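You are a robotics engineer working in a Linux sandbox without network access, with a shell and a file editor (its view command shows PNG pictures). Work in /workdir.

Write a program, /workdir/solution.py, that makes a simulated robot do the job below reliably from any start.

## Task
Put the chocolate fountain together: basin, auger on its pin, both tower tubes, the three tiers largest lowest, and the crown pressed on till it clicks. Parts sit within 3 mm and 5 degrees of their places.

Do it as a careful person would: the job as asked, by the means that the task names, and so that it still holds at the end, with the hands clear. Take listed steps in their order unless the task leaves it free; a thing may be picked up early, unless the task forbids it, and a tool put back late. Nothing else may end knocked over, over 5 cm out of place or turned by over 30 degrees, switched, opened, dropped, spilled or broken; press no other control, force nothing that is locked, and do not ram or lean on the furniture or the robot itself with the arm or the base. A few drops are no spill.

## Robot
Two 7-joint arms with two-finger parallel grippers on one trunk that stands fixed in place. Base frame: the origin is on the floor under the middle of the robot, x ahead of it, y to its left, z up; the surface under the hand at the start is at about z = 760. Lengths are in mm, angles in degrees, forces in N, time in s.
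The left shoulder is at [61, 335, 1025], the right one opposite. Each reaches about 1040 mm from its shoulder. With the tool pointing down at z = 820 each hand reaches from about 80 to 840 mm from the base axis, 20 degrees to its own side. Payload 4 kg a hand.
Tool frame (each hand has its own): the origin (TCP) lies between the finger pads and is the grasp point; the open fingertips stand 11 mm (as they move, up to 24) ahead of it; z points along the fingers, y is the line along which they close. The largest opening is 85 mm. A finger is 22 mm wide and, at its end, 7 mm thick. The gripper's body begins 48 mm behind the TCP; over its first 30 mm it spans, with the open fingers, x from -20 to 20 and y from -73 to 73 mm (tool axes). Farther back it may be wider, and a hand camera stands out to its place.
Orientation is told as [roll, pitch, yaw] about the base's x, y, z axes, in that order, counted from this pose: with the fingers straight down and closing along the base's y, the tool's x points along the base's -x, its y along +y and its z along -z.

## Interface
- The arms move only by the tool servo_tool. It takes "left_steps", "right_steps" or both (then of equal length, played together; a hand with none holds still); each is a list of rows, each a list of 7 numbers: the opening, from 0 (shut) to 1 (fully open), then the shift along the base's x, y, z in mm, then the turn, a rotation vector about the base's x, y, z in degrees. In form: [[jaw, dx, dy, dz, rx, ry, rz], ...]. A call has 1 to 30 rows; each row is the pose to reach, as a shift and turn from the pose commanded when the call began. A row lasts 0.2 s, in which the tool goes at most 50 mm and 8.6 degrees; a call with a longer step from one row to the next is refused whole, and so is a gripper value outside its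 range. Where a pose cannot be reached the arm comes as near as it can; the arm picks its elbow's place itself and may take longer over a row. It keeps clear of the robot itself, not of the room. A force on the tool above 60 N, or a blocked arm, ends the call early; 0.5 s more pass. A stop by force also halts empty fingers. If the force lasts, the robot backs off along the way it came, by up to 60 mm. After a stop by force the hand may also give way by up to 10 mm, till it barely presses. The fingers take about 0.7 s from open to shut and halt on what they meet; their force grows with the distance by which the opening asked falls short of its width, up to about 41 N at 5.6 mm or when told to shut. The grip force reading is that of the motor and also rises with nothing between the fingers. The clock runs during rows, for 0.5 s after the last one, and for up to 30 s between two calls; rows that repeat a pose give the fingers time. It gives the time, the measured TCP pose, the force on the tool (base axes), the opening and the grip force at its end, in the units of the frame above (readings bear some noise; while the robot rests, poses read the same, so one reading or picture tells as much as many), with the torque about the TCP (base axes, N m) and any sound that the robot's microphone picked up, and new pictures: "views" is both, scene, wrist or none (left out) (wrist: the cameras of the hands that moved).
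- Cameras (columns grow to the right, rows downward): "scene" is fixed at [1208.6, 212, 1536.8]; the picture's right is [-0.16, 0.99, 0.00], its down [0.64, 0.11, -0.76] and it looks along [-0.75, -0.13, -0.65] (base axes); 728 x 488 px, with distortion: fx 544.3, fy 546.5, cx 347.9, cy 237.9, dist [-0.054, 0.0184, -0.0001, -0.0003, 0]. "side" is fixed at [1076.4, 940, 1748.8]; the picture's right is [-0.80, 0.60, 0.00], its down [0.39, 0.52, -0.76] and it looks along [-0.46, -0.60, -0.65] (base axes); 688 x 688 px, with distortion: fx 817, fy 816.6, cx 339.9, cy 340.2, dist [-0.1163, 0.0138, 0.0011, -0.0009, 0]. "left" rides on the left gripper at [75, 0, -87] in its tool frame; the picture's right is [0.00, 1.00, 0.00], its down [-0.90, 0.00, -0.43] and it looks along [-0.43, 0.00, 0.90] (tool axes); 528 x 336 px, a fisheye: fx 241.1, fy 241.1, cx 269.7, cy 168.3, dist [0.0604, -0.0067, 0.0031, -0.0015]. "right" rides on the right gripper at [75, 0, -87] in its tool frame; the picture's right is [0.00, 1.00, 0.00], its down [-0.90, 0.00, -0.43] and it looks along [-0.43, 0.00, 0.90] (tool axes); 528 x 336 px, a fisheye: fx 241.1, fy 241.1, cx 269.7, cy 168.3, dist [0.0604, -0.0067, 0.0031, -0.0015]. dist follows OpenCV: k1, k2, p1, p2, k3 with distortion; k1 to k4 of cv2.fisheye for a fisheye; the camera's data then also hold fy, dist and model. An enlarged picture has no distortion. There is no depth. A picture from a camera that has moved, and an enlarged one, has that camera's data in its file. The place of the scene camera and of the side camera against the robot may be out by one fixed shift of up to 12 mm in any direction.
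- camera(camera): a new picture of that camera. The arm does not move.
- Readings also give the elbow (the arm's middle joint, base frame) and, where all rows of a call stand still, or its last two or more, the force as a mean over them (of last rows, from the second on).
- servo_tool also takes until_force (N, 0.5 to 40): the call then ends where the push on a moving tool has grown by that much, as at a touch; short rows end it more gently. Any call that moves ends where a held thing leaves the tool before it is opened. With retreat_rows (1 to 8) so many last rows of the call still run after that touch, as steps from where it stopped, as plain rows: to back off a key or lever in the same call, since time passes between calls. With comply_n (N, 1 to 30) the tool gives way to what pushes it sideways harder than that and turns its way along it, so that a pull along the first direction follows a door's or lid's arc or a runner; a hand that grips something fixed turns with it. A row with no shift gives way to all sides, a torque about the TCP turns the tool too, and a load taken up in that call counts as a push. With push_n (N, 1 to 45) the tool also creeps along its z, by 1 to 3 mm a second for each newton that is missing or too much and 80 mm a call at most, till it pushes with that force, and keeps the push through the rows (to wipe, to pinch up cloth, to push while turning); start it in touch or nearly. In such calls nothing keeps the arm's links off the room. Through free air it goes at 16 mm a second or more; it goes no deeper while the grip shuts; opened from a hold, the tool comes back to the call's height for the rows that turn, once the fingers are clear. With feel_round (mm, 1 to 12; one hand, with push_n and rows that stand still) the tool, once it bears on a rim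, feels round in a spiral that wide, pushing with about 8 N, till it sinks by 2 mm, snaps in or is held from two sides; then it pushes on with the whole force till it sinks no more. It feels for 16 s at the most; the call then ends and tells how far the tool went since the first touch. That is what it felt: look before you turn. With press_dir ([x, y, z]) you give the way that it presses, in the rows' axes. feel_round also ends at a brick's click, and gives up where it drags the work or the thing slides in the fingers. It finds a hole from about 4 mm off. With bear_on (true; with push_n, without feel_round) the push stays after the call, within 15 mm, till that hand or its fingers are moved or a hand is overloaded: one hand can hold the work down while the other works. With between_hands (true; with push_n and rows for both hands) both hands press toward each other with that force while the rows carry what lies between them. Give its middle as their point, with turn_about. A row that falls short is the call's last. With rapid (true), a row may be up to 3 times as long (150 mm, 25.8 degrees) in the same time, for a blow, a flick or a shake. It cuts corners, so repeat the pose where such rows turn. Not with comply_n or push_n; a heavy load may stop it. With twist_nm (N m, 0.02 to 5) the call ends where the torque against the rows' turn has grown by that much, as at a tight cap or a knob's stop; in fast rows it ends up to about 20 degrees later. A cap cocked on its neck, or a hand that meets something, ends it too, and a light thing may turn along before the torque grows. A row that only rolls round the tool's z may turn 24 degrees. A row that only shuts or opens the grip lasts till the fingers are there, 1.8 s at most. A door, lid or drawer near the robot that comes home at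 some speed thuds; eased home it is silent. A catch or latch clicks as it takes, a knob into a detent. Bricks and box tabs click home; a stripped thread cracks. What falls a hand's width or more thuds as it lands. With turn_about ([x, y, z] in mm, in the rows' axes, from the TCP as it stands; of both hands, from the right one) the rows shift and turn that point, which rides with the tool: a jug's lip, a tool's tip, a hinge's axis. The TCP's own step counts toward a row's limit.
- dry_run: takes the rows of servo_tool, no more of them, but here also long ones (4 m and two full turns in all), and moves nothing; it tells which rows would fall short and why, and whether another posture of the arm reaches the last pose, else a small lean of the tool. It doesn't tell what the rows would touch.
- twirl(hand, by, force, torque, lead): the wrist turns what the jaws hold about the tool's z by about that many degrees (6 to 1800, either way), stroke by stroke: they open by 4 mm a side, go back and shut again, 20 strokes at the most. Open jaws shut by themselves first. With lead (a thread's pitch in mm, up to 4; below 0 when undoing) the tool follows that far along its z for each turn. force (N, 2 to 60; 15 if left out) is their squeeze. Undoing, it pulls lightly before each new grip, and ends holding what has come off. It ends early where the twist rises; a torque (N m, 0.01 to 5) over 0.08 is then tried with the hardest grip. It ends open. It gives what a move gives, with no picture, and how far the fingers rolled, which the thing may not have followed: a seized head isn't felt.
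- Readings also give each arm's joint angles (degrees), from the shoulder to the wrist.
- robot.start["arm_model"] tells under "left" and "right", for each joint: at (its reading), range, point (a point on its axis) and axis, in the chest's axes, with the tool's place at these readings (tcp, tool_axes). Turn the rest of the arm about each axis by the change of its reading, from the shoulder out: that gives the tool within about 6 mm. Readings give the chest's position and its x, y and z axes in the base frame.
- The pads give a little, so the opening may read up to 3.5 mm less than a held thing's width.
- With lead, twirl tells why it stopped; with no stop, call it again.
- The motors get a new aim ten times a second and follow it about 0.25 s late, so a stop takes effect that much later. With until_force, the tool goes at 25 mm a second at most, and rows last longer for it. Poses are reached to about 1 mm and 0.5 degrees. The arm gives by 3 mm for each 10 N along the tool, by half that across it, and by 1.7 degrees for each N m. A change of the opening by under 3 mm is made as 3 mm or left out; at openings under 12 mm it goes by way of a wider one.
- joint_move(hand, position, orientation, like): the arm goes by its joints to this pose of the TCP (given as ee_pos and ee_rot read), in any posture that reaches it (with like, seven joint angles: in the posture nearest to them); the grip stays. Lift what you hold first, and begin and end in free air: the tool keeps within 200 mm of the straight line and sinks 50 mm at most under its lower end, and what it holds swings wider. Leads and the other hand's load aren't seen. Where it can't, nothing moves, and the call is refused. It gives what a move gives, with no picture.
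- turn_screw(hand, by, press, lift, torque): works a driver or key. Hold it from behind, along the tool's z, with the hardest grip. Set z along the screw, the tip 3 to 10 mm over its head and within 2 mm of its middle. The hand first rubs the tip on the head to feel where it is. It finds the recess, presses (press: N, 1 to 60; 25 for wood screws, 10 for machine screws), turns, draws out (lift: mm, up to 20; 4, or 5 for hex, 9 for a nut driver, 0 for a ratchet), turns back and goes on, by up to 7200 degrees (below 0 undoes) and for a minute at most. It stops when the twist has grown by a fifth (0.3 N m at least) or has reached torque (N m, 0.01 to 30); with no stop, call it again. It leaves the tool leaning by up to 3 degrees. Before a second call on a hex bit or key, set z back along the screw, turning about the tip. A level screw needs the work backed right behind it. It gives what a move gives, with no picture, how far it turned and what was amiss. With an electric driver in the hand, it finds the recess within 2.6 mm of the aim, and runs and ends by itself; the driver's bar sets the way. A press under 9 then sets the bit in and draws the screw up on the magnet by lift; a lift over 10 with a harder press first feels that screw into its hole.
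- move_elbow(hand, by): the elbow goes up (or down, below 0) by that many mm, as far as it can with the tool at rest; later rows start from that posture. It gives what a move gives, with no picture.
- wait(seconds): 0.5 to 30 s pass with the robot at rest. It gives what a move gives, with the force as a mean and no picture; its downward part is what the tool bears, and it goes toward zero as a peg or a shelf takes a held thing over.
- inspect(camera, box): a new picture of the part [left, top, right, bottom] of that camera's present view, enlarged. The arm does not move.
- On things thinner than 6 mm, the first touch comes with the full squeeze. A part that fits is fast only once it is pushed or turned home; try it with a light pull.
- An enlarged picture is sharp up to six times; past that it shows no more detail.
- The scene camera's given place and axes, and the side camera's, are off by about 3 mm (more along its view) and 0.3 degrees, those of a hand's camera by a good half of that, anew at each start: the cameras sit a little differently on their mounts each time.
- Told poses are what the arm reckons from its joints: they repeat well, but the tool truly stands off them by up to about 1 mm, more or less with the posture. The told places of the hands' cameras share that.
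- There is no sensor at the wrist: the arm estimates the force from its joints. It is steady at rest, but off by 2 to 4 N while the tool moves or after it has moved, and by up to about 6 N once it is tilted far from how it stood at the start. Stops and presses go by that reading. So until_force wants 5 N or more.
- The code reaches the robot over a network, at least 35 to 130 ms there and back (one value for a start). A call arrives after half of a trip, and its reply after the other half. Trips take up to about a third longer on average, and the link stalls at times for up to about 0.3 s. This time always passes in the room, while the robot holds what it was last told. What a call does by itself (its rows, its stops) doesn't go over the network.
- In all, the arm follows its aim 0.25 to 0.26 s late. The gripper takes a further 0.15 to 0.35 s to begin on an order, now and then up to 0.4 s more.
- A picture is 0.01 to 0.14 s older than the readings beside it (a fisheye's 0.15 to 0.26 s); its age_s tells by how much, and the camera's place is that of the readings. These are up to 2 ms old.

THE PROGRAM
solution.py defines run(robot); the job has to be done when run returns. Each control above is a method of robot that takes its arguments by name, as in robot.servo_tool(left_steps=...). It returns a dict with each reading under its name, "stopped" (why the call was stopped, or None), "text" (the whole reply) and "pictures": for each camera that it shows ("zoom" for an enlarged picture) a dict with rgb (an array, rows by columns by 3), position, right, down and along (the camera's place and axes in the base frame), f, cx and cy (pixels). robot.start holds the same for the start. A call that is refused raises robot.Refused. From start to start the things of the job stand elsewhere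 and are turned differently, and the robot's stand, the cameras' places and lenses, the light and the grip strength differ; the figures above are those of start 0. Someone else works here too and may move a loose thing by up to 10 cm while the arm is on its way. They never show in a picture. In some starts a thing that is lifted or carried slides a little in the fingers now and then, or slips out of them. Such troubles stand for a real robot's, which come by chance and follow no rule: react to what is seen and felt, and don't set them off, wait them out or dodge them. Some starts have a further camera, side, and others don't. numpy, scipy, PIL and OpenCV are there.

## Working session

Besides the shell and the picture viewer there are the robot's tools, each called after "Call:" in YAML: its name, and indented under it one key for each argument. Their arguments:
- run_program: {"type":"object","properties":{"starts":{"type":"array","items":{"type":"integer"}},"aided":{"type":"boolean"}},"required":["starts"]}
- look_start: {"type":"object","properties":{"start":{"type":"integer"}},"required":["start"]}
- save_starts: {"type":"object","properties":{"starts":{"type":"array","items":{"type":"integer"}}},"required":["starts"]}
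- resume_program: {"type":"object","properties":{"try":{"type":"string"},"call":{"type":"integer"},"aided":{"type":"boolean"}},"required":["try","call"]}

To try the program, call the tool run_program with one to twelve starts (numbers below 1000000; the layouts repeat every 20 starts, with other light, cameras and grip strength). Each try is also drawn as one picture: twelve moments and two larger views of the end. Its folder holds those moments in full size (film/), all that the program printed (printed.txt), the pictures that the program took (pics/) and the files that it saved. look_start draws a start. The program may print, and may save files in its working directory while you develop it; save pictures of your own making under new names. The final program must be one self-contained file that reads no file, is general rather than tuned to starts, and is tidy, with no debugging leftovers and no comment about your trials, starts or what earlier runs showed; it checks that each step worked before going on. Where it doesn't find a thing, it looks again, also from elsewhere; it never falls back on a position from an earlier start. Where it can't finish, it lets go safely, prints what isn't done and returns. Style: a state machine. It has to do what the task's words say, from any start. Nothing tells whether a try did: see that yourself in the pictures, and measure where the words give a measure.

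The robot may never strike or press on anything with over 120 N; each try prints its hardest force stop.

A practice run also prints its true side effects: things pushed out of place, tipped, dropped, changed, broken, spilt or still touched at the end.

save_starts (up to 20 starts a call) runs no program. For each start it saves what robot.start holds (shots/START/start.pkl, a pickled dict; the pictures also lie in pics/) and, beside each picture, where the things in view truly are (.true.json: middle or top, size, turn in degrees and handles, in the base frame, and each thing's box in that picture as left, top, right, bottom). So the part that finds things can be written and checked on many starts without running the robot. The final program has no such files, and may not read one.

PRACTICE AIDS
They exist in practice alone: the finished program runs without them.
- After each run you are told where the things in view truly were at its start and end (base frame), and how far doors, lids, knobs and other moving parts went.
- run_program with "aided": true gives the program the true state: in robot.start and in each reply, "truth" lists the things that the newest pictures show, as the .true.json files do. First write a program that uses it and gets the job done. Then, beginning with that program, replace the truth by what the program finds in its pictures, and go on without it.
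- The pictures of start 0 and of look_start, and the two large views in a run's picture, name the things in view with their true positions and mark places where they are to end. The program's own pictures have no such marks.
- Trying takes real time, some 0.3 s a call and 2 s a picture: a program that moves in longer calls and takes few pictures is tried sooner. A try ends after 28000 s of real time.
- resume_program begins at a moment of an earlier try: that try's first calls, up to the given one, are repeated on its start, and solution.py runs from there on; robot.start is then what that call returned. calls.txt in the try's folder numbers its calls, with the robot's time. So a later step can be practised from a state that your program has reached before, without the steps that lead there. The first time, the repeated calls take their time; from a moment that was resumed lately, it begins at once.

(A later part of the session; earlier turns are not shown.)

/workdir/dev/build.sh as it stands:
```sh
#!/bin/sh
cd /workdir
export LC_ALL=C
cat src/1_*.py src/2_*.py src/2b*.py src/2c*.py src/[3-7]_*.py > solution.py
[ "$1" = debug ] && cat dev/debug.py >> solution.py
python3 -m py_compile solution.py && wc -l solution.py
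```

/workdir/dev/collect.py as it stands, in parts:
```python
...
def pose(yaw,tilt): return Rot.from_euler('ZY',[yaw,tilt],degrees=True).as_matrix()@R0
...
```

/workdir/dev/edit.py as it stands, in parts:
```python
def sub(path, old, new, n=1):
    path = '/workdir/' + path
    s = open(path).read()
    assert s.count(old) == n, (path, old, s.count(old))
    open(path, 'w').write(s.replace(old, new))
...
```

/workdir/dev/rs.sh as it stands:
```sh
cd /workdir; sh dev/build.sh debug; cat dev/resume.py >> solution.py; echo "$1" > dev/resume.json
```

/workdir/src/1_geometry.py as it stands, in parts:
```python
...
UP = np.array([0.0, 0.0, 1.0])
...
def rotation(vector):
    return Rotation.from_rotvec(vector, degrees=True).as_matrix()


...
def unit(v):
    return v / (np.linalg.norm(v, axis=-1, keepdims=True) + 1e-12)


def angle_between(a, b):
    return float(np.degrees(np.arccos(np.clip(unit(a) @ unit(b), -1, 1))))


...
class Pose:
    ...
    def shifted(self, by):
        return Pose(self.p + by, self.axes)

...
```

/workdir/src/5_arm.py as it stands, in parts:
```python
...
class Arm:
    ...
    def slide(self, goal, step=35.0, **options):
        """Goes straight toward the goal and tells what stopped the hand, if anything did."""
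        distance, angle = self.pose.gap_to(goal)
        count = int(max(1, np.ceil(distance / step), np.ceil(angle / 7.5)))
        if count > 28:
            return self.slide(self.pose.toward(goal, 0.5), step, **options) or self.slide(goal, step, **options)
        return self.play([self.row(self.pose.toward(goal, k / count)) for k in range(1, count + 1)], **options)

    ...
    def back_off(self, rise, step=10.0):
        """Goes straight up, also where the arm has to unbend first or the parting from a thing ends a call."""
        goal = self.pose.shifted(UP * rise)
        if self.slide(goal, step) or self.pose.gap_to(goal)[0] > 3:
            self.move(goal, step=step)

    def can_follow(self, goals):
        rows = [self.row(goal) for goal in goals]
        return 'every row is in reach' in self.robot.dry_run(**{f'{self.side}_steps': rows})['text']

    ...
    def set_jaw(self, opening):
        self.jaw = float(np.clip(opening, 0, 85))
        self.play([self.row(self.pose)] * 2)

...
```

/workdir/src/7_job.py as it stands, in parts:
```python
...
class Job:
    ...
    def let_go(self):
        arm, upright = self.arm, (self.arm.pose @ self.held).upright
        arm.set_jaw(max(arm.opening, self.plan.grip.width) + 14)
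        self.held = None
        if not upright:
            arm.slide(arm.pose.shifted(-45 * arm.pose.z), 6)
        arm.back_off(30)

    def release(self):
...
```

```bash
cd /workdir && cat src/3_vision.py src/4_survey.py; cat dev/debug.py
```

```text
# ---------------------------------------------------------------------------- pictures

def edge_field(image, blur):
    """Squared colour gradient as a vector at twice its angle, so that its sign drops out."""
    smooth = cv2.GaussianBlur(np.float32(image), (0, 0), blur)
    gx = cv2.Sobel(smooth, -1, 1, 0, scale=1 / 8)
    gy = cv2.Sobel(smooth, -1, 0, 1, scale=1 / 8)
    return np.dstack([(gx * gx - gy * gy).mean(2), (2 * gx * gy).mean(2)])


def levelled(edges, faint):
    """The edge field with all edges well above the faint ones made equally strong."""
    return edges / (np.linalg.norm(edges, axis=-1, keepdims=True) + faint ** 2)


def doubled(normals):
    x, y = normals[..., 0], normals[..., 1]
    return np.stack([x * x - y * y, 2 * x * y], -1)


def sample(image, uv):
    return cv2.remap(image, np.float32(uv), None, cv2.INTER_LINEAR)


class View:
    """One picture of a hand camera, with the hand as it stood."""

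    def __init__(self, picture, camera, hand, opening):
        self.picture = picture
        self.camera = camera
        self.hand = hand
        self.in_the_way = [(hand, opening)]
        self.doubt = 0.0        # how far its place may be out against other views
        self.shrunk = {}

    @cached_property
    def edges(self):
        return edge_field(self.picture['rgb'], 1.1)

    def coarse_edges(self, shrink):
        if shrink not in self.shrunk:
            small = cv2.resize(self.picture['rgb'], None, fx=shrink, fy=shrink, interpolation=cv2.INTER_AREA)
            self.shrunk[shrink] = levelled(edge_field(small, 0.7), 3.0)
        return self.shrunk[shrink]

    def project(self, points):
        pic = self.picture
        local = self.camera.to_local(points)
        off_axis = np.hypot(local[..., 0], local[..., 1]) + 1e-9
        if pic.get('model') == 'fisheye':
            angle = np.minimum(np.arctan2(off_axis, local[..., 2]), 1.5)
            scale = angle * np.polyval([*pic['dist'][::-1], 1], angle ** 2) / off_axis
        else:
            scale = 1 / np.maximum(local[..., 2], 1)
        return local[..., :2] * scale[..., None] * [pic['f'], pic.get('fy', pic['f'])] + [pic['cx'], pic['cy']]

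    def pixels_per_mm(self, point):
        return self.picture['f'] / np.linalg.norm(point - self.camera.p)

    def normals(self, points, directions):
        along = unit(self.project(points + 0.1 * directions) - self.project(points))
        return along[:, ::-1] * [1, -1]

    def shows(self, points):
        """Which points lie in the picture and clear of the hands."""
        uv = self.project(points)
        shown = ((uv > 3) & (uv < np.array(self.picture['rgb'].shape[1::-1]) - 4)).all(-1)
        for hand, opening in self.in_the_way:
            shown &= ~hand_hides(opening, hand.to_local(points), hand.to_local(self.camera.p))
        return shown

    def nearest_edges(self, uv, normals, width):
        """For each point: how far along its normal the edges near it lie, and how clear they are."""
        step = max(0.5, width / 6)
        offsets = step * np.arange(-np.ceil(3 * width / step) - 1, np.ceil(3 * width / step) + 2)
        found = sample(self.edges, uv[:, None] + offsets[:, None] * normals[:, None])
        along = np.maximum((found * doubled(normals)[:, None]).sum(-1), 0)
        before, at, after = along[:, :-2], along[:, 1:-1], along[:, 2:]
        clarity = (at / (np.linalg.norm(found[:, 1:-1], axis=-1) + 1e-6)) ** 3 * at / (at + 4)
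        where = offsets[1:-1] + step * np.clip((after - before) / (2 * (2 * at - before - after) + 1e-6), -0.5, 0.5)
        weight = ((at > before) & (at >= after)) * clarity * np.exp(-0.5 * (where / width) ** 2)
        return (weight * where).sum(1) / (weight.sum(1) + 1e-9), weight.max(1)


def visible_outline(view, shape, pose, others=()):
    """The shape's edges that the view should show, in the shape's frame."""
    points, directions = shape.outline(pose.to_local(view.camera.p))
    world = pose.to_world(points)
    shown = view.shows(world)
    for body, at in [(shape, pose), *others]:
        shown[shown] = ~body.hides(at.to_local(world[shown]), at.to_local(view.camera.p))
    return points[shown], directions[shown]


def align(traces, place, spread, widths):
    """Finds the q that lays edge points on the pictures' edges, and tells how well they lie.

    traces holds (view, points, directions), place(q, view) gives the points' frame, spread is how
    far each number of q is thought to be from zero, and widths how far to search in each round.
    """
    traces = [trace for trace in traces if len(trace[1])]
    spread = np.maximum(np.array(spread, float), 1e-4)
    q, match = np.zeros(len(spread)), [np.zeros(1)]
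    for width in widths:
        stiffness, pull, match = np.diag(spread ** -2), -q / spread ** 2, []
        for view, points, directions in traces:
            pose = place(q, view)
            world = pose.to_world(points)
            scale = view.pixels_per_mm(world.mean(0))
            uv, normals = view.project(world), view.normals(world, directions @ pose.axes.T)
            offset, weight = view.nearest_edges(uv, normals, max(min(width, 1 + 2 * view.doubt) * scale, 0.7))
            moved = np.array([view.project(place(q + 0.01 * e, view).to_world(points)) for e in np.eye(len(q))])
            slope = ((moved - uv) * normals).sum(-1) / (0.01 * scale)
            stiffness += 2 * (slope * weight) @ slope.T
            pull += 2 * (slope * weight) @ (offset / scale)
            match.append(weight)
        q = q + np.linalg.solve(stiffness, pull)
    return q, float(np.concatenate(match or [np.zeros(1)]).mean())


def shift_scores(traces, pose, shifts):
    """Roughly how well the edge points lie on the pictures' edges after each of the shifts."""
    total, count = np.zeros(len(shifts)), 1
    for view, points, directions in traces:
        if len(points):
            world = pose.to_world(points)
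            shrink = 1 / np.ceil(view.pixels_per_mm(world.mean(0)) / 2)
            uv = (view.project(world + shifts[:, None]) + 0.5) * shrink - 0.5
            found = sample(view.coarse_edges(shrink), uv)
            total += (found * doubled(view.normals(world, directions @ pose.axes.T))).sum((1, 2))
            count += len(points)
    return total / count


def grid(first, second, reach, step=1.0):
    """Shifts along two directions, out to the reach."""
    steps = np.arange(-reach, reach + step / 2, step)
    return (steps[:, None, None] * first + steps[:, None] * second).reshape(-1, 3)


def level_grid(reach):
    return grid(*np.eye(3)[:2], reach)


ROUGH = (3.0, 3.0, 3.0, 2.0, 2.0, 1.5)
FINE = (1.0, 1.0, 0.7, 0.7, 0.5, 0.5, 0.35, 0.35, 0.35)


def fit(views, shape, guesses, shifts, spread, others=(), axes=None, tries=6):
    """The pose near one of the guesses at which the shape's edges match the views best, and the match (0 to 1).

    spread is the doubt that the shifts leave: three shifts and three turns, in these axes or the shape's own.
    """
    def traces(pose):
        return [(view, *visible_outline(view, shape, pose, others)) for view in views]

    starts = []
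    for guess in guesses:
        scores = shift_scores(traces(guess), guess, shifts)
        for _ in range(3):
            best = scores.argmax()
            starts.append((scores[best], guess.shifted(shifts[best])))
            scores[np.linalg.norm(shifts - shifts[best], axis=1) < 2.5] = -1
    results = []
    for score, start in sorted(starts, key=lambda s: -s[0])[:tries]:
        if score > -1:
            middle = Pose(shape.middle(start), start.axes if axes is None else axes)

            def place(q, view=None, middle=middle, rest=middle.inverse() @ start):
                return (middle.nudged(q[:6]) @ rest).shifted(q[6:] * (view.doubt if view else 0))

            q, match = align(traces(start), place, [*spread, 1, 1, 1], ROUGH * any(view.doubt for view in views) + FINE)
            results.append((place(q), match))
    return max(results, key=lambda result: result[1])


# ---------------------------------------------------------------------------- finding things

def grounded(solid):
    """The solid cells (z, x, y) without specks and without what floats."""
    labels, _ = ndimage.label(solid)
    return solid & (np.bincount(labels[:4].ravel(), minlength=labels.max() + 1) > 30)[labels]


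class Survey:
    """Several views from above, laid over each other in level planes across the table."""

    CORNER, SIZE, CELL, BORDER = np.array([120.0, -762.0]), (390, 762), 2.0, 60
    FINE_CELL, REACH = 1.5, 1.2
    ONE = 127                   # the maps are kept as bytes, with this many steps from 0 to 1

    def __init__(self, views):
        self.views = views
        self.flats = [self.flatten(view) for view in views]
        self.layers = {}

    def flatten(self, view):
        """The view as a camera that looks straight down would have it.

        Its channels: weight, not bare table, the edge field (two), perhaps not bare table, and the colour (three).
        """
        height = view.camera.p[2] - TABLE
        count = int(self.REACH * height / (2 * self.FINE_CELL))
        steps = (np.arange(count) - (count - 1) / 2) * 4 * self.FINE_CELL
        dx, dy = np.meshgrid(steps, steps, indexing='ij')
        points = view.camera.p + np.dstack([dx, dy, 0 * dx - height])

        def enlarge(coarse):
            return cv2.resize(np.float32(coarse), (4 * count, 4 * count))

        image = np.float32(sample(view.picture['rgb'], enlarge(view.project(points))))
        shown = enlarge(cv2.erode(np.uint8(view.shows(points)), np.ones((3, 3)))) > 0.5
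        weight = shown * enlarge((1 + (dx ** 2 + dy ** 2) / height ** 2) ** -3)
        pixels = image[shown][::7]
        brightness = pixels.mean(1)
        darker = (brightness > np.percentile(brightness, 15)) & (brightness <= np.percentile(brightness, 50))
        relative = cv2.GaussianBlur(image, (0, 0), 0.8) / np.median(pixels[darker], axis=0)
        covered = (relative.max(2) > 1.55) | (np.ptp(relative, axis=2) > 0.35)
        suspect = cv2.dilate(np.uint8(covered | (np.ptp(relative, axis=2) > 0.25)), np.ones((3, 3)))
        colour = np.log(relative + 0.1)
        channels = weight, covered, levelled(edge_field(image, 0.8), 5.0), suspect, colour - colour.mean(2, keepdims=True)
        return np.dstack([np.uint8(np.round(self.ONE * (np.clip(channel, -1, 1) + 1.0))) for channel in channels])

    def lay(self, z, cell):
        """The channels of each view in turn, as they fall on the plane at that height."""
        size = tuple(int(n * self.CELL / cell) for n in self.SIZE[::-1])
        for view, flat in zip(self.views, self.flats):
            eye = view.camera.p
            gain = (eye[2] - TABLE) / max(eye[2] - z, 1) / self.FINE_CELL
            x, y = (self.CORNER - eye[:2]) * gain + (len(flat) - 1) / 2
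            warp = np.array([[gain * cell, 0, y], [0, gain * cell, x]])
            laid = cv2.warpAffine(flat, warp, size, flags=cv2.INTER_LINEAR | cv2.WARP_INVERSE_MAP, borderValue=[self.ONE] * 4)
            yield np.moveaxis(laid, 2, 0).astype(np.float32, order='C') / self.ONE - 1

    def layer(self, point, stride):
        """The views' mean cover and edge field at the point, for each shift of it to a cell."""
        z = 4 * round(point[2] / 4)
        if z not in self.layers:
            count, cover, weights, edges = 0, 0, 0.2, 0
            for laid in self.lay(z, self.CELL):
                seen = laid[0] > 0.03
                count, cover = count + seen, cover + seen * laid[1]
                weights, edges = weights + laid[0], edges + laid[0] * laid[2:4]
            planes = [(cover / np.maximum(count, 3)) ** 4, *(edges / weights)]
            self.layers[z] = [np.pad(np.int8(np.round(self.ONE * cv2.GaussianBlur(np.float32(plane), (0, 0), 0.7))), self.BORDER)
                              for plane in planes]
        i, j = np.int32(np.round(point[:2] / self.CELL)) + self.BORDER
        return [np.float32(plane[i:i + self.SIZE[0]:stride, j:j + self.SIZE[1]:stride]) / self.ONE for plane in self.layers[z]]

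    def score(self, shape, pose, stride):
        """How much the views look like the shape, for each shift of the pose to a cell."""
        eye = pose.to_local(UP * (TABLE + 400))
        points, directions = shape.outline(eye, fine=False)
        keep = ~shape.hides(points, eye) & (abs(directions @ pose.axes[2]) < 0.5)
        normals = np.float32(doubled(unit((directions[keep] @ pose.axes.T)[:, :2]) * [1, -1]))
        total = 0
        for point, normal in zip(pose.to_world(points[keep]), normals):
            _, even, odd = self.layer(point, stride)
            total = total + even * normal[0] + odd * normal[1]
        total /= len(normals)
        if shape.slender and (shape is AUGER or abs(pose.z[2]) < 0.5):
            spine = pose.to_world(np.outer(np.linspace(0.15, 0.9, 7) * shape.height, UP))
            across = unit(np.cross(pose.z, UP))[None] if abs(pose.z[2]) < 0.5 else np.eye(3)[:2]
            flanks = (spine[:, None] + np.vstack([across, -across]) * (shape.radius + 7)).reshape(-1, 3)
            total += 0.7 * (np.mean([self.layer(p, stride)[0] for p in spine], 0)
                            - np.mean([self.layer(p, stride)[0] for p in flanks], 0))
        return total

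    def candidates(self, shape, rests, count, before=None):
        """The most likely poses of the shape with their scores, given the ways in which it may rest.

        What an earlier survey already showed counts for little.
        """
        stride = 1 if len(rests) < 5 else 2
        scores = np.array([self.score(shape, rest, stride) for rest in rests])
        for score, rest in zip(scores, rests if before else []):
            score -= 0.7 * ndimage.maximum_filter(before.score(shape, rest, stride), 3)
        best = scores.max(0)
        peaks = np.argwhere(best == ndimage.maximum_filter(best, 24 // stride + 1))
        peaks = peaks[np.argsort(-best[tuple(peaks.T)])[:count]]
        return [(best[i, j], rests[scores[:, i, j].argmax()].shifted([*(self.CORNER + self.CELL * stride * np.array([i, j])), 0]))
                for i, j in peaks]

    def hull(self, cell):
        """Cells (z from the table up, x, y) through which hardly any view sees the bare table."""
        solid, doubtful = [], []
        for z in np.arange(TABLE + cell, TABLE + 290, cell):
            laid = np.array(list(self.lay(z, cell)))
            seen = laid[:, 0] > 0.03
            count = seen.sum(0)
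            bare = (seen & (laid[:, 4] < 0.5)).sum(0)
            colour = laid[:, 5:] * seen[:, None]
            variance = ((colour ** 2).sum(0) - colour.sum(0) ** 2 / np.maximum(count, 1)).sum(0)
            solid.append((bare <= count // 6) & (count >= 2 + (z > TABLE + 50)) & (variance < 0.09 * count))
            doubtful.append(bare == 0)
        solid = ndimage.binary_opening(solid, np.ones((1, 2, 2)))
        solid = grounded(solid)
        for k in range(1, len(solid)):
            solid[k] |= solid[k - 1] & doubtful[k]
        return solid


def standing(level=TABLE):
    return Pose(UP * level)


def resting(shape, tilt, yaw, spin=0.0):
    """On the table and tilted toward the yaw, with the middle over the origin."""
    axes = Rotation.from_euler('ZYZ', [yaw, tilt, spin], degrees=True).as_matrix()
    return Pose(UP * (TABLE + shape.middle_height(tilt)) - axes[:, 2] * shape.height / 2, axes)


def lying(shape, yaw):
    return resting(shape, min(np.arange(82, 98, 0.25), key=shape.middle_height), yaw)


def any_way(shape, step, spins=(0,)):
    """The poses in which a part may lie after a fall, about that many degrees apart."""
    round_count = (540 if shape.slender else 360) / step
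    return [resting(shape, tilt, yaw, spin) for tilt in range(0, 181, step) if abs(tilt - 90) <= 30 or not shape.slender
            for yaw in np.linspace(0, 360, int(1 + round_count * np.sin(np.radians(tilt))), endpoint=False) for spin in spins]


# ---- development logging
import time as _time, sys as _sys, pickle as _pickle
np.set_printoptions(precision=2, suppress=True, linewidth=200)
import builtins as _b
_LOG = open('log.txt', 'w', buffering=1)
def print(*a):
    _b.print(*a, file=_LOG)
    if _sys._getframe(1).f_code.co_name == 'run': _b.print(*a)
_TRUTH = {}; _FITS = []; _T = [0.0]; _JOB = []
_NAMES = {id(BASE): 'chocolate fountain base', id(PIN): 'chocolate fountain base', id(BASIN): 'fountain basin', id(AUGER): 'auger', id(WIDE_TUBE): 'wide tower tube',
          id(NARROW_TUBE): 'narrow tower tube', id(LARGE_TIER): 'large fountain tier', id(MEDIUM_TIER): 'medium fountain tier', id(SMALL_TIER): 'small fountain tier', id(CROWN): 'fountain crown'}
class _Spy:
    def __init__(s, r): s.r = r; s.start = r.start; s.Refused = r.Refused; s.n = 0
    def __getattr__(s, name):
        def call(**kw):
            s.n += 1
            try: o = getattr(s.r, name)(**kw)
            except s.r.Refused as e:
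                print(f'   #{s.n} {name} REFUSED {e}'); raise
            for t in o.get('truth') or []: _TRUTH[t['name']] = t
            _T[0] = o.get('time', _T[0])
            extra = [l.replace('the force on the tool changed by as much as was asked', 'touch').split('; the commanded')[0][:170] for l in o['text'].split('\n') if l and not l.startswith(('left_', 'right_', 'time', 'chest', 'left joints', 'right joints', 'every row', 'truth', 'picture'))]
            if name not in ('inspect', 'camera') and (extra or o.get('stopped') or 'push_n' in kw):
                h = 'left' if 'left_steps' in kw or kw.get('hand') == 'left' else 'right'
                print(f'   #{s.n} {name}', o.get(h + '_ee_pos'), 'F', o.get(h + '_force'), 'w', o.get(h + '_grip_width'), extra)
            return o
        return call
_fit0 = fit
def fit(views, shape, guesses, shifts, spread, others=(), axes=None, tries=6):
    pose, match = _fit0(views, shape, guesses, shifts, spread, others, axes, tries)
    who = _sys._getframe(1).f_code.co_name; name = _NAMES.get(id(shape), '?'); t = _TRUTH.get(name)
    mid = pose.to_world(UP * shape.height / 2)
    if shape is not PIN and (who != 'measure' or match > 0.25):
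        line = f'   {who} {name[:11]} m={match:.2f} mid={mid} tilt={angle_between(pose.z, UP):.1f}'
        line += f' moved={mid - guesses[0].to_world(UP * shape.height / 2)}' if who != 'measure' else ''
        if t and np.linalg.norm(mid - t['centre']) < 30: line += f" err={mid - t['centre']} ttilt={t['tilt']}" + (f" dyaw={wrap(pose.yaw - t['yaw']):.1f}" if shape is AUGER else '')
        print(line)
    if shape is not PIN and (who != 'measure' or match > 0.25):
      for v in views:
        _FITS.append(dict(who=who, hands=[(h.p, h.axes, o) for h, o in v.in_the_way], n=_JOB[0].n, name=name, pic=dict(v.picture, rgb=cv2.imencode('.jpg', v.picture['rgb'], [1, 97])[1]), camera=(v.camera.p, v.camera.axes), hand=(v.hand.p, v.hand.axes), opening=v.in_the_way[0][1],
                          pose=(pose.p, pose.axes), guess=(guesses[0].p, guesses[0].axes), match=match, truth=t, others=[(_NAMES[id(s)], p.p, p.axes) for s, p in others]))
    return pose, match
def _log(name):
    f = getattr(Job, name)
    def g(self, *a):
        if name in ('approach', 'survey', 'recover', 'press', 'finish'): print(f'{name} {self.part.name if self.todo else ""} t={_T[0]} #{_JOB[0].n}')
        r = f(self, *a)
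        if name == 'choose_plan': print('   plan', r.arm.side, tuple(round(float(x)) for x in r.grip.__dict__.values()), r.opening, 'ASIDE ' + str(r.goal.p) if r.aside else '', r.pick_posture.round(), r.place_posture.round(), round(r.cramped), round(r.cost))
        if name == 'calibrate': print('   calibrate', a[0].side, r.p, a[0].mount.p, round(r.yaw, 1))
        if name == 'lower': print(f'   lowered {self.height_over_seat():.1f}', self.arm.joints)
        return r
    setattr(Job, name, g)
for _n in ('survey', 'approach', 'lower', 'recover', 'press', 'finish', 'calibrate', 'choose_plan'): _log(_n)
_hull0 = Room.take_hull
def _hull(self, survey):
    _hull0(self, survey)
    _pickle.dump(dict(views=[(v.picture, (v.camera.p, v.camera.axes), (v.hand.p, v.hand.axes), v.in_the_way[0][1]) for v in survey.views],
                      things={k: (_NAMES[id(s)], p.p, p.axes) for k, (s, p) in self.things.items()}, truth=dict(_TRUTH)), open(f'survey{_JOB[0].n}.pkl', 'wb'))
Room.take_hull = _hull
def _verdict(spy):
    spy.camera(camera='scene')
    b = _TRUTH.get('chocolate fountain base')
    if not b: return
    out = []
    for p in PARTS:
        t = _TRUTH.get(_NAMES[id(p.shape)]); d = np.array(t['centre']) - [*b['centre'][:2], TABLE + p.seat + p.shape.height / 2]
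        if np.hypot(*d[:2]) > 2.5 or abs(d[2]) > 1.6 or t['tilt'] > 3: out.append(f"{p.name} {d} {t['tilt']}")
    print('VERDICT', out or 'ok')
def run(robot):
    spy = _Spy(robot); _JOB.append(spy)
    try: Job(spy).run()
    finally:
        _verdict(spy)
        _pickle.dump(_FITS, open('fits.pkl', 'wb')); print('\n' * 0 + 'calls', spy.n, 'time', _T[0], 'cpu', round(_time.process_time()), 'MB', __import__('resource').getrusage(0).ru_maxrss // 1024)
```

```bash
cd /workdir && ls runs | tail -20 && ls runs/027* && cat runs/027*/log.txt | tail -30
```

```text
020_start3
020_start5
020_start8
020_start9
021_start100
021_start101
021_start102
021_start103
021_start104
021_start105
021_start106
021_start107
021_start108
021_start109
022_start12
023_start12
024_start12
025_start78
026_start2
027_start2
calls.txt
film
film.png
fits.pkl
flop.png
log.txt
pics
printed.txt
solution.py
survey68.pkl
survey81.pkl
survey large tier t=0.0 #0
   find_base fountain ba m=0.81 mid=[404.65  69.73 827.31] tilt=0.0 moved=[ 0.65 -0.27 -0.69] err=[-0.35 -0.27 -0.69] ttilt=0
   measure medium foun m=0.37 mid=[ 339.18 -243.39  780.01] tilt=0.0
   measure small fount m=0.74 mid=[ 339.21 -241.31  777.55] tilt=0.0 err=[0.21 0.69 0.55] ttilt=0
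   measure medium foun m=0.59 mid=[335.1 -87.  780.5] tilt=0.0 err=[-0.9  1.   0.5] ttilt=0
   measure large fount m=0.28 mid=[441.42 391.72 779.07] tilt=0.0 err=[-0.58  6.72  0.07] ttilt=180
   measure fountain cr m=0.33 mid=[441.54 387.12 771.11] tilt=0.0
   search_tower large fount m=0.16 mid=[408.02  73.55 905.05] tilt=0.8 moved=[ 3.38  3.82 39.05]
   measure_fallen large fount m=0.58 mid=[440.76 386.94 780.99] tilt=175.3 moved=[-3.24  0.94  1.99] err=[-1.24  1.94  1.99] ttilt=180
   measure_fallen large fount m=0.56 mid=[441.92 386.08 776.64] tilt=178.9 moved=[ 1.16 -0.86 -4.35] err=[-0.08  1.08 -2.36] ttilt=180
   measure_fallen large fount m=0.71 mid=[442.8  385.45 779.  ] tilt=179.9 moved=[-1.2  -0.55  0.  ] err=[0.8  0.45 0.  ] ttilt=180
   measure_fallen large fount m=0.56 mid=[441.91 386.08 776.6 ] tilt=178.9 moved=[-0.9   0.63 -2.4 ] err=[-0.09  1.08 -2.4 ] ttilt=180
   measure_fallen large fount m=0.77 mid=[442.65 386.02 780.16] tilt=180.0 moved=[-1.35  0.02  1.16] err=[0.65 1.02 1.16] ttilt=180
   measure_fallen large fount m=0.56 mid=[442.3  385.63 778.6 ] tilt=179.3 moved=[-0.35 -0.39 -1.56] err=[ 0.3   0.63 -0.4 ] ttilt=180
approach large tier t=1091.4 #81
   plan left (3, 12, 180, 0, 0, 48, 40) 25.0 ASIDE [425.   366.45 814.23] [ 17.  41. -23. 131.  78.  55. -81.] [-62.  70. -28.  87. -28.  88.  55.] 0 25
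   still_there large fount m=0.62 mid=[442.3  386.89 778.33] tilt=179.3 moved=[ 0.    1.26 -0.26] err=[ 0.3   1.89 -0.67] ttilt=180
   still_there large fount m=0.70 mid=[442.38 385.93 778.85] tilt=179.3 moved=[ 0.08 -0.96  0.52] err=[ 0.38  0.93 -0.15] ttilt=180
   still_there large fount m=0.56 mid=[442.5  385.91 778.83] tilt=179.3 moved=[ 0.12 -0.02 -0.03] err=[ 0.5   0.91 -0.17] ttilt=180
   #102 servo_tool [424.0, 404.7, 856.9] F [2.1, -0.7, -2.2] w 3.9 ['stopped in row 6 (left hand): touch']
   SNAP down [424.  404.7 856.9] 3.9 [424.0, 348.0, 819.0] 57
   SNAP open [423.9 404.8 856.9] 17.9 [427.0, 354.0, 817.0] 52
   SNAP back [424.4 423.9 860.8] 17.9 [426.0, 371.0, 818.0] 55
   SNAP back [423.8 444.4 863.4] 17.9 [423.0, 390.0, 818.0] 57
   SNAP back [424.2 463.9 867.5] 17.9 [423.0, 409.0, 819.0] 61
   SNAP up [424.3 463.3 898. ] 17.9 [413.0, 310.0, 780.0] 178
large tier: end of practice
Not done: large tier, medium tier, small tier, crown
VERDICT ['narrow tube [ -83. -144. -901.] 93', 'large tier [  6. 241. -87.] 180', 'medium tier [ -69.  -158.  -126.5] 0', 'small tier [ -66.  -312.  -156.5] 0', 'crown [ 160.  -331.  -192.5] 180']
calls 120 cpu 120 MB 417
```

View /workdir/runs/027_start2/flop.png

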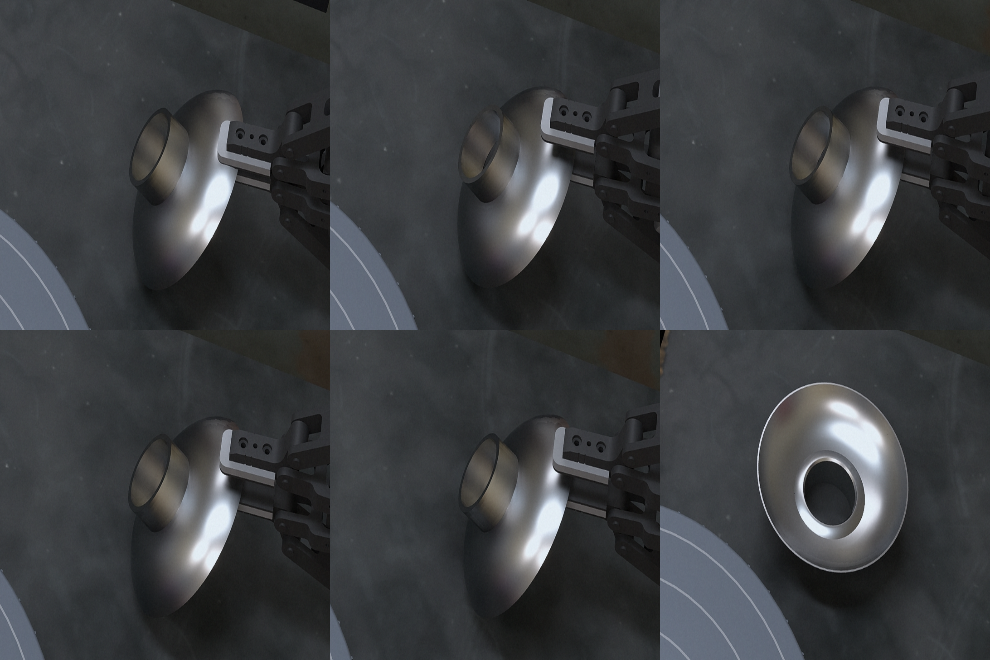

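```bash
cd /workdir && cat dev/edit.py && cat > dev/e60.py <<'EOF'
from edit import *
sub(J, '''        arm.set_jaw(max(arm.opening, self.plan.grip.width) + 14)
        self.held = None
        if not upright:
            arm.slide(arm.pose.shifted(-45 * arm.pose.z), 6)
        arm.back_off(30)
''', '''        arm.set_jaw(max(arm.opening, self.plan.grip.width) + (14 if upright else 30))
        self.held = None
        if not upright:
            arm.draw_out(50)
        arm.back_off(30)
''')
sub(A, '''    def can_follow(self, goals):''', '''    def draw_out(self, distance):
        """Backs away, with the fingers first tipped so far down that whatever leans on them slides off."""
        hand = self.pose
        dip = max(angle_between(hand.z, -UP) - 35, 0)
        self.slide(Pose(hand.p, rotation(dip * unit(np.cross(UP, hand.z))) @ hand.axes))
        self.slide(self.pose.shifted(-distance * hand.z), 6)

    def can_follow(self, goals):''')
EOF
python dev/e60.py && sh dev/rs.sh '{"try":"020_start2","built":3,"order":["large tier"],"lost":["narrow tube"],"tries":4}'
```

```text
def sub(path, old, new, n=1):
    path = '/workdir/' + path
    s = open(path).read()
    assert s.count(old) == n, (path, old, s.count(old))
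    open(path, 'w').write(s.replace(old, new))
G, SHP, P, V, S, A, PL, J = ('src/1_geometry.py', 'src/2_shapes.py', 'src/2c_parts.py', 'src/3_vision.py', 'src/4_survey.py',
                             'src/5_arm.py', 'src/6_plan.py', 'src/7_job.py')
import os; os.chdir('/workdir')
1735 solution.py
```

Call:
resume_program:
  try: "020_start2"
  call: 421
  aided: true

```text
start 2: the program ran to its end; ended at 1286 s after 178 calls; force stops 0; side effects: cf upper on the floor; picture: runs/028_start2/film.png
truly, at the start (base frame, mm): fountain basin middle [419.0, 262.0, 778.0], turned 159.0 degrees; auger middle [474.0, -67.0, 842.0], turned -91.0 degrees; wide tower tube middle [500.0, -261.0, 798.0], turned -2.0 degrees; large fountain tier middle [397.0, 539.0, 779.0], turned -17.0 degrees; narrow tower tube middle [338.0, -282.0, 804.0], turned -12.0 degrees; medium fountain tier middle [345.0, -90.0, 780.0], turned -90.0 degrees; small fountain tier middle [342.0, -201.0, 777.0], turned -83.0 degrees; fountain crown middle [440.0, -381.0, 771.0], turned 169.0 degrees; spray bottle trigger middle [628.0, -358.0, 985.0], turned to -0.0 degrees (shut 0.0, open 20.0); chocolate fountain base middle [405.0, 70.0, 802.0], turned -90.0 degrees; turntable plate middle [662.0, 220.0, 871.0], turned to -0.0 degrees (shut 0.0, open 360.0); spray bottle middle [610.0, -390.0, 895.0], turned -120.0 degrees; brown tape roll middle [595.0, -20.0, 772.0], turned 110.0 degrees; cake turntable middle [662.0, 220.0, 807.0], turned 90.0 degrees; drying stand middle [473.0, -127.0, 773.0], turned -91.0 degrees; clear tape roll middle [610.0, -150.0, 772.0], turned 110.0 degrees
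truly, at the end (base frame, mm): fountain basin middle [405.0, 70.0, 828.0], turned 129.0 degrees; auger middle [405.0, 70.0, 896.0], turned -93.0 degrees; wide tower tube middle [405.0, 69.0, 851.0], turned 28.0 degrees; large fountain tier middle [420.0, 372.0, 779.0], turned -107.0 degrees; medium fountain tier middle [336.0, -88.0, 780.0], turned -137.0 degrees; small fountain tier middle [339.0, -242.0, 777.0], turned -82.0 degrees; fountain crown middle [565.0, -261.0, 771.0], turned 43.0 degrees; spray bottle trigger middle [628.0, -358.0, 985.0], turned to -0.0 degrees (shut 0.0, open 20.0); spray bottle middle [610.0, -390.0, 895.0], turned -120.0 degrees; clear tape roll middle [610.0, -150.0, 772.0], turned 110.0 degrees; drying stand middle [472.0, -127.0, 773.0], turned -91.0 degrees; sponge middle [750.0, -300.0, 776.0]; turntable plate middle [662.0, 220.0, 871.0], turned to -0.0 degrees (shut 0.0, open 360.0); tape hub middle [615.0, 485.0, 781.0], turned 120.0 degrees; marker pen middle [830.0, -380.0, 769.0], turned 160.0 degrees; brown tape roll middle [595.0, -20.0, 772.0], turned 110.0 degrees
truly, parts that move: spray bottle trigger turns from 0 (shut) to 20 (open) degrees: -0 at the start, -0 to -0 on the way, -0 at the end; turntable plate turns from 0 (shut) to 360 (open) degrees: -0 at the start, -0 to -0 on the way, -0 at the end
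large tier is upright
Not done: medium tier, small tier, crown, large tier
calls 175 cpu 151 MB 412
```

```bash
cd /workdir && tail -22 runs/028_start2/log.txt | cut -c1-220; sh dev/rs.sh '{"try":"019_start78","built":6,"tries":7}'
```

```text
   measure_fallen large fount m=0.70 mid=[442.49 385.55 779.13] tilt=179.9 moved=[-1.51 -0.45  0.13] err=[0.49 0.55 0.13] ttilt=180
   measure_fallen large fount m=0.61 mid=[442.38 385.61 778.9 ] tilt=179.7 moved=[-0.12  0.06 -0.22] err=[ 0.38  0.61 -0.1 ] ttilt=180
   measure_fallen large fount m=0.77 mid=[442.97 386.09 780.32] tilt=179.9 moved=[-1.03  0.09  1.32] err=[0.97 1.09 1.32] ttilt=180
   measure_fallen large fount m=0.61 mid=[442.38 385.61 778.89] tilt=179.7 moved=[-0.6  -0.47 -1.43] err=[ 0.38  0.61 -0.11] ttilt=180
approach large tier t=1094.2 #84
   plan left (3, 12, 180, 0, 0, 48, 40) 25.0 ASIDE [425.   366.45 814.23] [ 16.  43. -22. 125.  70.  58. -77.] [-62.  70. -28.  87. -28.  88.  55.] 0 25
   still_there large fount m=0.71 mid=[442.35 385.56 779.34] tilt=179.7 moved=[-0.02 -0.05  0.45] err=[0.35 0.56 0.34] ttilt=180
   still_there large fount m=0.68 mid=[442.61 386.5  778.56] tilt=179.7 moved=[ 0.25  0.93 -0.78] err=[ 0.61  1.5  -0.44] ttilt=180
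   still_there large fount m=0.57 mid=[442.57 386.62 778.2 ] tilt=179.7 moved=[-0.04  0.12 -0.37] err=[ 0.57  1.62 -0.8 ] ttilt=180
   #106 servo_tool [424.6, 406.7, 857.3] F [1.6, -1.7, -2.7] w 3.9 ['stopped in row 6 (left hand): touch']
survey large tier t=1160.2 #110
   find_base fountain ba m=0.81 mid=[405.05  69.46 827.24] tilt=0.0 moved=[ 1.05 -0.54 -0.76] err=[ 0.05 -0.54 -0.76] ttilt=0
   measure large fount m=0.77 mid=[420.1  372.22 778.47] tilt=0.0 err=[ 0.1   0.22 -0.53] ttilt=0
   measure medium foun m=0.36 mid=[420.12 373.65 780.6 ] tilt=0.0
   measure fountain cr m=0.26 mid=[416.27 371.08 771.03] tilt=0.0
   measure medium foun m=0.60 mid=[334.72 -86.91 780.55] tilt=0.0 err=[-1.28  1.09  0.55] ttilt=0
   measure small fount m=0.40 mid=[333.66 -85.06 777.95] tilt=0.0
   measure small fount m=0.73 mid=[ 339.03 -240.92  777.51] tilt=0.0 err=[0.03 1.08 0.51] ttilt=0
   measure fountain cr m=0.28 mid=[ 562.45 -264.91  770.89] tilt=0.0 err=[-2.55 -3.91 -0.11] ttilt=180
Not done: medium tier, small tier, crown, large tier
VERDICT ['narrow tube [ -83. -144. -901.] 93', 'large tier [ 15. 302. -87.] 0', 'medium tier [ -69.  -158.  -126.5] 0', 'small tier [ -66.  -312.  -156.5] 0', 'crown [ 160.  -331.  -192.5] 180']
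calls 175 cpu 151 MB 412
1735 solution.py
```

Call:
resume_program:
  try: "019_start78"
  call: 578
  aided: true

```text
start 78: the program ran to its end; ended at 2209 s after 381 calls; force stops 0; side effects: none; picture: runs/029_start78/film.png
truly, at the start (base frame, mm): fountain basin middle [365.0, 296.0, 778.0], turned -68.0 degrees; auger middle [420.0, -80.0, 842.0], turned -90.0 degrees; wide tower tube middle [453.0, -267.0, 798.0], turned 62.0 degrees; large fountain tier middle [338.0, 498.0, 779.0], turned -178.0 degrees; narrow tower tube middle [394.0, -166.0, 816.0], turned -55.0 degrees; medium fountain tier middle [288.0, -78.0, 780.0], turned 11.0 degrees; small fountain tier middle [305.0, -197.0, 777.0], turned 92.0 degrees; fountain crown middle [328.0, -293.0, 771.0], turned -22.0 degrees; spray bottle trigger middle [578.0, -358.0, 985.0], turned to -0.0 degrees (shut 0.0, open 20.0); spray bottle middle [560.0, -390.0, 895.0], turned -120.0 degrees; turntable plate middle [612.0, 220.0, 871.0], turned to -0.0 degrees (shut 0.0, open 360.0); chocolate fountain base middle [355.0, 70.0, 802.0], turned -90.0 degrees; clear tape roll middle [560.0, -150.0, 772.0], turned 110.0 degrees; drying stand middle [420.0, -140.0, 773.0], turned -90.0 degrees; cake turntable middle [612.0, 220.0, 807.0], turned 90.0 degrees; brown tape roll middle [545.0, -20.0, 772.0], turned 110.0 degrees
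truly, at the end (base frame, mm): fountain basin middle [356.0, 70.0, 828.0], turned -112.0 degrees; auger middle [355.0, 70.0, 896.0], turned -91.0 degrees; wide tower tube middle [355.0, 70.0, 851.0], turned 132.0 degrees; large fountain tier middle [356.0, 70.0, 866.0], turned 152.0 degrees; narrow tower tube middle [355.0, 71.0, 919.0], turned -41.0 degrees; medium fountain tier middle [355.0, 71.0, 906.0], turned 21.0 degrees; small fountain tier middle [355.0, 71.0, 933.0], turned -62.0 degrees; fountain crown middle [355.0, 71.0, 963.0], turned -52.0 degrees; spray bottle trigger middle [578.0, -358.0, 985.0], turned to -0.0 degrees (shut 0.0, open 20.0); spray bottle middle [560.0, -390.0, 895.0], turned -120.0 degrees; tape hub middle [565.0, 485.0, 781.0], turned 120.0 degrees; sprinkles pouch middle [623.0, 587.0, 835.0], turned 128.0 degrees
truly, parts that move: spray bottle trigger turns from 0 (shut) to 20 (open) degrees: -0 at the start, -0 to -0 on the way, -0 at the end; turntable plate turns from 0 (shut) to 360 (open) degrees: -0 at the start, -0 to -0 on the way, -0 at the end
small tier: it is no longer where it was
The fountain is together.
calls 378 cpu 410 MB 422
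```

```bash
cd /workdir; grep -v "measure" runs/029_start78/log.txt | cut -c1-230
```

```text
survey small tier t=0.0 #0
   find_base fountain ba m=0.85 mid=[355.52  69.78 827.69] tilt=0.0 moved=[-0.48 -0.22 -0.31] err=[-0.48 -0.22 -0.31] ttilt=0
   search_tower small fount m=0.24 mid=[355.36  65.93 942.27] tilt=0.1 moved=[-0.16 -3.85  8.77]
approach small tier t=1341.6 #77
   plan right (3, 11, 180, 0, 0, 25, 42) 25.0 ASIDE [339.62 289.62 793.27] [ 60.  45. -20. 123.  64.  61. 100.] [ 69.  70. -19. 113. 148.  91. -75.] 0 38
   still_there small fount m=0.65 mid=[ 351.65 -135.77  778.49] tilt=178.9 moved=[-1.63 -1.71  0.61] err=[-1.35 -2.77  1.49] ttilt=180
   still_there small fount m=0.57 mid=[ 352.18 -135.05  778.37] tilt=178.9 moved=[ 0.53  0.72 -0.12] err=[-0.82 -2.05  1.37] ttilt=180
   still_there small fount m=0.54 mid=[ 353.62 -134.96  777.66] tilt=178.9 moved=[ 1.44  0.09 -0.71] err=[ 0.62 -1.96  0.66] ttilt=180
   #100 servo_tool [317.4, 271.2, 824.6] F [-3.8, -0.4, -0.8] w 4.5 ['stopped in row 6 (right hand): touch']
survey small tier t=1427.2 #104
   find_base fountain ba m=0.84 mid=[355.79  69.6  827.97] tilt=0.0 moved=[ 1.79  1.6  -0.03] err=[-0.21 -0.4  -0.03] ttilt=0
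   search_tower small fount m=0.24 mid=[358.45  66.82 933.73] tilt=4.1 moved=[ 2.66 -2.78  0.23]
approach small tier t=1736.3 #197
   plan right (3, 11, 180, 0, 0, 25, 42) 25.0 ASIDE [ 325.   -114.68  793.27] [ 35.  34. -27. 121.  70.  47. -17.] [-29.  70.  -5. 129. 111. -68. 106.] 17 39
   still_there small fount m=0.09 mid=[ 418.   -102.03  793.17] tilt=110.8 moved=[ 0.69  0.09 -0.02]
small tier: it is no longer where it was
recover small tier t=1771.5 #201
survey small tier t=1771.5 #201
   find_base fountain ba m=0.83 mid=[355.78  69.9  827.61] tilt=0.0 moved=[-0.22  1.9  -0.39] err=[-0.22 -0.1  -0.39] ttilt=0
   search_tower small fount m=0.23 mid=[358.21  66.99 932.88] tilt=3.3 moved=[ 2.42 -2.91 -0.62]
approach small tier t=2007.4 #283
   plan left (38, 27, -75, 0, 6, 0, 0) 60.0  [-39.  55. -36. 102.   7.  63. 137.] [ 70.  47. -30. 127.  76.  98.   4.] 0 37
   still_there small fount m=0.55 mid=[356.57 307.51 784.73] tilt=114.2 moved=[-0.25  0.07  0.06] err=[-0.43  0.51 -0.27] ttilt=114
   still_there small fount m=0.73 mid=[356.68 307.32 784.7 ] tilt=114.2 moved=[ 0.11 -0.19 -0.03] err=[-0.32  0.32 -0.3 ] ttilt=114
   still_there small fount m=0.59 mid=[356.45 307.07 784.8 ] tilt=114.2 moved=[-0.23 -0.25  0.1 ] err=[-0.55  0.07 -0.2 ] ttilt=114
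   check_tower fountain ba m=0.80 mid=[355.77  69.92 828.58] tilt=0.0 moved=[-0.01  0.02  0.58] err=[-0.23 -0.08  0.58] ttilt=0
   check_grip small fount m=0.77 mid=[ 360.17   70.5  1008.4 ] tilt=2.7 moved=[ 4.01  0.62 -0.11] err=[ 0.17 -0.5  -0.6 ] ttilt=3
   check_grip small fount m=0.79 mid=[ 360.47   70.58 1008.47] tilt=2.8 moved=[ 0.41 -0.26 -0.76] err=[ 0.47 -0.42 -0.53] ttilt=3
   #313 servo_tool [336.6, 65.7, 948.2] F [0.0, -1.5, -2.8] w 37.2 ['stopped in row 9 (left hand): touch']
   lowered -0.1 [ 97.1  39.6   7.5 128.5  70.3  71.5  14.2]
   verify small fount m=0.72 mid=[355.42  69.81 933.43] tilt=0.2 moved=[-0.37 -0.09 -0.07] err=[ 0.42 -0.19  0.43] ttilt=0
approach crown t=2098.8 #322
   plan right (54, 9, 0, 0, 0, 0, 0) 76.0  [-16.  30. -31. 137.  44.  22.  81.] [ 34.  32. -33.  80.  18.  73.  37.] 0 16
   still_there fountain cr m=0.70 mid=[ 327.65 -293.18  771.54] tilt=0.0 moved=[0.58 0.27 0.13] err=[-0.35 -0.18  0.54] ttilt=0
   still_there fountain cr m=0.74 mid=[ 326.32 -293.55  772.01] tilt=0.0 moved=[-1.33 -0.37  0.48] err=[-1.68 -0.55  1.01] ttilt=0
   still_there fountain cr m=0.66 mid=[ 326.49 -293.61  771.83] tilt=0.0 moved=[ 0.16 -0.06 -0.18] err=[-1.51 -0.61  0.83] ttilt=0
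   check_tower fountain ba m=0.80 mid=[356.07  69.64 827.64] tilt=0.0 moved=[ 0.29 -0.26 -0.36] err=[ 0.07 -0.36 -0.36] ttilt=0
   check_grip fountain cr m=0.59 mid=[ 354.94   69.13 1002.4 ] tilt=0.5 moved=[-0.94  0.2  -0.03] err=[-0.06  0.13  0.4 ] ttilt=0
   check_grip fountain cr m=0.60 mid=[ 354.91   69.29 1002.59] tilt=0.6 moved=[-0.82 -0.21 -0.15] err=[-0.09  0.29  0.59] ttilt=0
   #352 servo_tool [355.4, 71.1, 983.4] F [-0.2, -0.7, 2.0] w 53.1 ['stopped in row 4 (right hand): touch']
   lowered 0.7 [ 30.9  34.4 -39.4  78.7  21.8  75.1  33.7]
   verify fountain cr m=0.77 mid=[355.92  70.09 964.57] tilt=0.4 moved=[0.13 0.19 1.07] err=[0.92 0.09 0.57] ttilt=0
press crown t=2159.6 #361
   #365 servo_tool [361.9, 63.5, 985.6] F [0.3, -3.6, -1.3] w 38.7 ['stopped in row 6 (right hand): touch']
   #366 servo_tool [361.5, 63.8, 985.1] F [-0.2, -5.3, 16.2] w 38.7 []
   #367 servo_tool [361.6, 63.6, 984.8] F [-0.2, -5.9, 25.3] w 38.7 []
   #368 servo_tool [361.5, 63.8, 983.6] F [0.2, -6.9, 34.7] w 38.7 ['heard: snap']
   verify fountain cr m=0.78 mid=[355.06  70.27 963.3 ] tilt=0.5 moved=[-0.73  0.37 -0.2 ] err=[ 0.06 -0.73  0.3 ] ttilt=0
finish  t=2190.9 #375
The fountain is together.
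VERDICT ok
calls 378 cpu 410 MB 422
```

```bash
cd /workdir && grep -n "measure_fallen\|^survey\|^approach" runs/029_start78/log.txt | cut -c1-200
```

```text
1:survey small tier t=0.0 #0
6:   measure_fallen small fount m=0.66 mid=[ 352.97 -133.55  780.45] tilt=179.7 moved=[0.97 0.45 2.95] err=[-0.03 -0.55  3.45] ttilt=180
7:   measure_fallen small fount m=0.57 mid=[ 353.2  -134.04  778.56] tilt=178.8 moved=[ 0.23 -0.48 -1.9 ] err=[ 0.2  -1.04  1.56] ttilt=180
8:   measure_fallen small fount m=0.76 mid=[ 352.7  -134.43  779.86] tilt=179.7 moved=[ 0.7  -0.43  2.36] err=[-0.3  -1.43  2.86] ttilt=180
9:   measure_fallen small fount m=0.56 mid=[ 353.17 -134.06  778.62] tilt=178.9 moved=[ 0.47  0.37 -1.24] err=[ 0.17 -1.06  1.62] ttilt=180
10:   measure_fallen small fount m=0.78 mid=[ 353.78 -133.82  779.61] tilt=179.8 moved=[1.78 0.18 2.11] err=[ 0.78 -0.82  2.61] ttilt=180
11:   measure_fallen small fount m=0.57 mid=[ 353.28 -134.06  778.67] tilt=178.9 moved=[-0.5  -0.24 -0.93] err=[ 0.28 -1.06  1.67] ttilt=180
12:approach small tier t=1341.6 #77
18:survey small tier t=1427.2 #104
22:   measure_fallen small fount m=0.29 mid=[298.09  68.21 791.71] tilt=98.7 moved=[18.09  2.21 14.21]
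23:   measure_fallen small fount m=0.30 mid=[299.36  68.81 787.92] tilt=98.4 moved=[ 1.27  0.6  -3.79]
24:   measure_fallen small fount m=0.63 mid=[295.07  66.27 795.  ] tilt=90.3 moved=[15.07  0.27 17.5 ]
25:   measure_fallen small fount m=0.12 mid=[292.7   52.21 828.56] tilt=91.5 moved=[ -2.36 -14.06  33.57]
26:   measure_fallen small fount m=0.78 mid=[280.17  64.42 785.45] tilt=143.6 moved=[ 0.17 -1.58  7.95]
27:   measure_fallen small fount m=0.10 mid=[289.12  69.83 812.65] tilt=141.7 moved=[ 8.95  5.41 27.2 ]
28:   measure_fallen small fount m=0.96 mid=[423.87  41.52 787.78] tilt=107.7 moved=[-0.13  7.52 10.28]
29:   measure_fallen small fount m=0.25 mid=[411.37  48.35 821.35] tilt=110.3 moved=[-12.51   6.84  33.56]
30:   measure_fallen small fount m=0.33 mid=[405.52  50.17 799.22] tilt=61.5 moved=[-18.48  16.17  21.72]
31:   measure_fallen small fount m=0.25 mid=[404.53  50.09 797.23] tilt=62.0 moved=[-0.99 -0.08 -1.99]
32:   measure_fallen small fount m=0.42 mid=[407.36  45.38 791.46] tilt=102.2 moved=[-16.64  11.38  13.96]
33:   measure_fallen small fount m=0.28 mid=[404.75  44.47 784.28] tilt=103.3 moved=[-2.61 -0.91 -7.18]
34:   measure_fallen small fount m=0.57 mid=[402.92 -80.29 791.67] tilt=102.7 moved=[-17.08  13.71  14.17]
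35:   measure_fallen small fount m=0.21 mid=[404.32 -80.77 785.53] tilt=102.7 moved=[ 1.4  -0.47 -6.14]
36:   measure_fallen small fount m=0.59 mid=[436.85 -75.64 798.67] tilt=73.8 moved=[16.85 18.36 21.17]
37:   measure_fallen small fount m=0.23 mid=[433.24 -71.03 782.85] tilt=73.8 moved=[ -3.61   4.61 -15.82]
38:   measure_fallen small fount m=0.50 mid=[ 415.39 -103.28  788.49] tilt=110.8 moved=[-4.61 -9.28 10.99]
39:   measure_fallen small fount m=0.38 mid=[ 417.31 -102.12  793.19] tilt=110.8 moved=[1.92 1.16 4.7 ]
40:approach small tier t=1736.3 #197
45:survey small tier t=1771.5 #201
49:   measure_fallen small fount m=0.39 mid=[301.72  69.45 798.7 ] tilt=60.1 moved=[ 17.72 -12.55  21.2 ]
50:   measure_fallen small fount m=0.39 mid=[304.67  70.66 791.2 ] tilt=59.9 moved=[ 2.95  1.21 -7.5 ]
51:   measure_fallen small fount m=0.92 mid=[301.56  67.04 798.59] tilt=71.9 moved=[ 17.56 -14.96  21.09]
52:   measure_fallen small fount m=0.26 mid=[302.42  59.62 822.58] tilt=71.2 moved=[ 0.86 -7.42 24.  ]
53:   measure_fallen small fount m=0.85 mid=[285.8   84.69 794.95] tilt=89.5 moved=[ 1.8   2.69 17.45]
54:   measure_fallen small fount m=0.24 mid=[292.62  88.17 811.1 ] tilt=89.1 moved=[ 6.82  3.48 16.15]
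55:   measure_fallen small fount m=0.48 mid=[356.37 307.85 785.41] tilt=114.3 moved=[ 20.37 -18.15   7.91] err=[-0.63  0.85  0.41] ttilt=114
56:   measure_fallen small fount m=0.53 mid=[356.82 307.44 784.62] tilt=114.2 moved=[ 0.46 -0.4  -0.79] err=[-0.18  0.44 -0.38] ttilt=114
57:   measure_fallen small fount m=0.26 mid=[352.76 320.59 794.98] tilt=92.1 moved=[16.76 -5.41 17.48] err=[-4.24 13.59  9.98] ttilt=114
58:   measure_fallen small fount m=0.12 mid=[350.25 322.26 784.3 ] tilt=91.6 moved=[ -2.51   1.67 -10.68] err=[-6.75 15.26 -0.7 ] ttilt=114
59:   measure_fallen small fount m=0.40 mid=[354.12 310.37 785.04] tilt=114.3 moved=[ 18.12 -15.63   7.54] err=[-2.88  3.37  0.04] ttilt=114
60:   measure_fallen small fount m=0.50 mid=[356.67 307.7  784.9 ] tilt=114.1 moved=[ 2.55 -2.67 -0.15] err=[-0.33  0.7  -0.1 ] ttilt=114
61:approach small tier t=2007.4 #283
72:approach crown t=2098.8 #322
```

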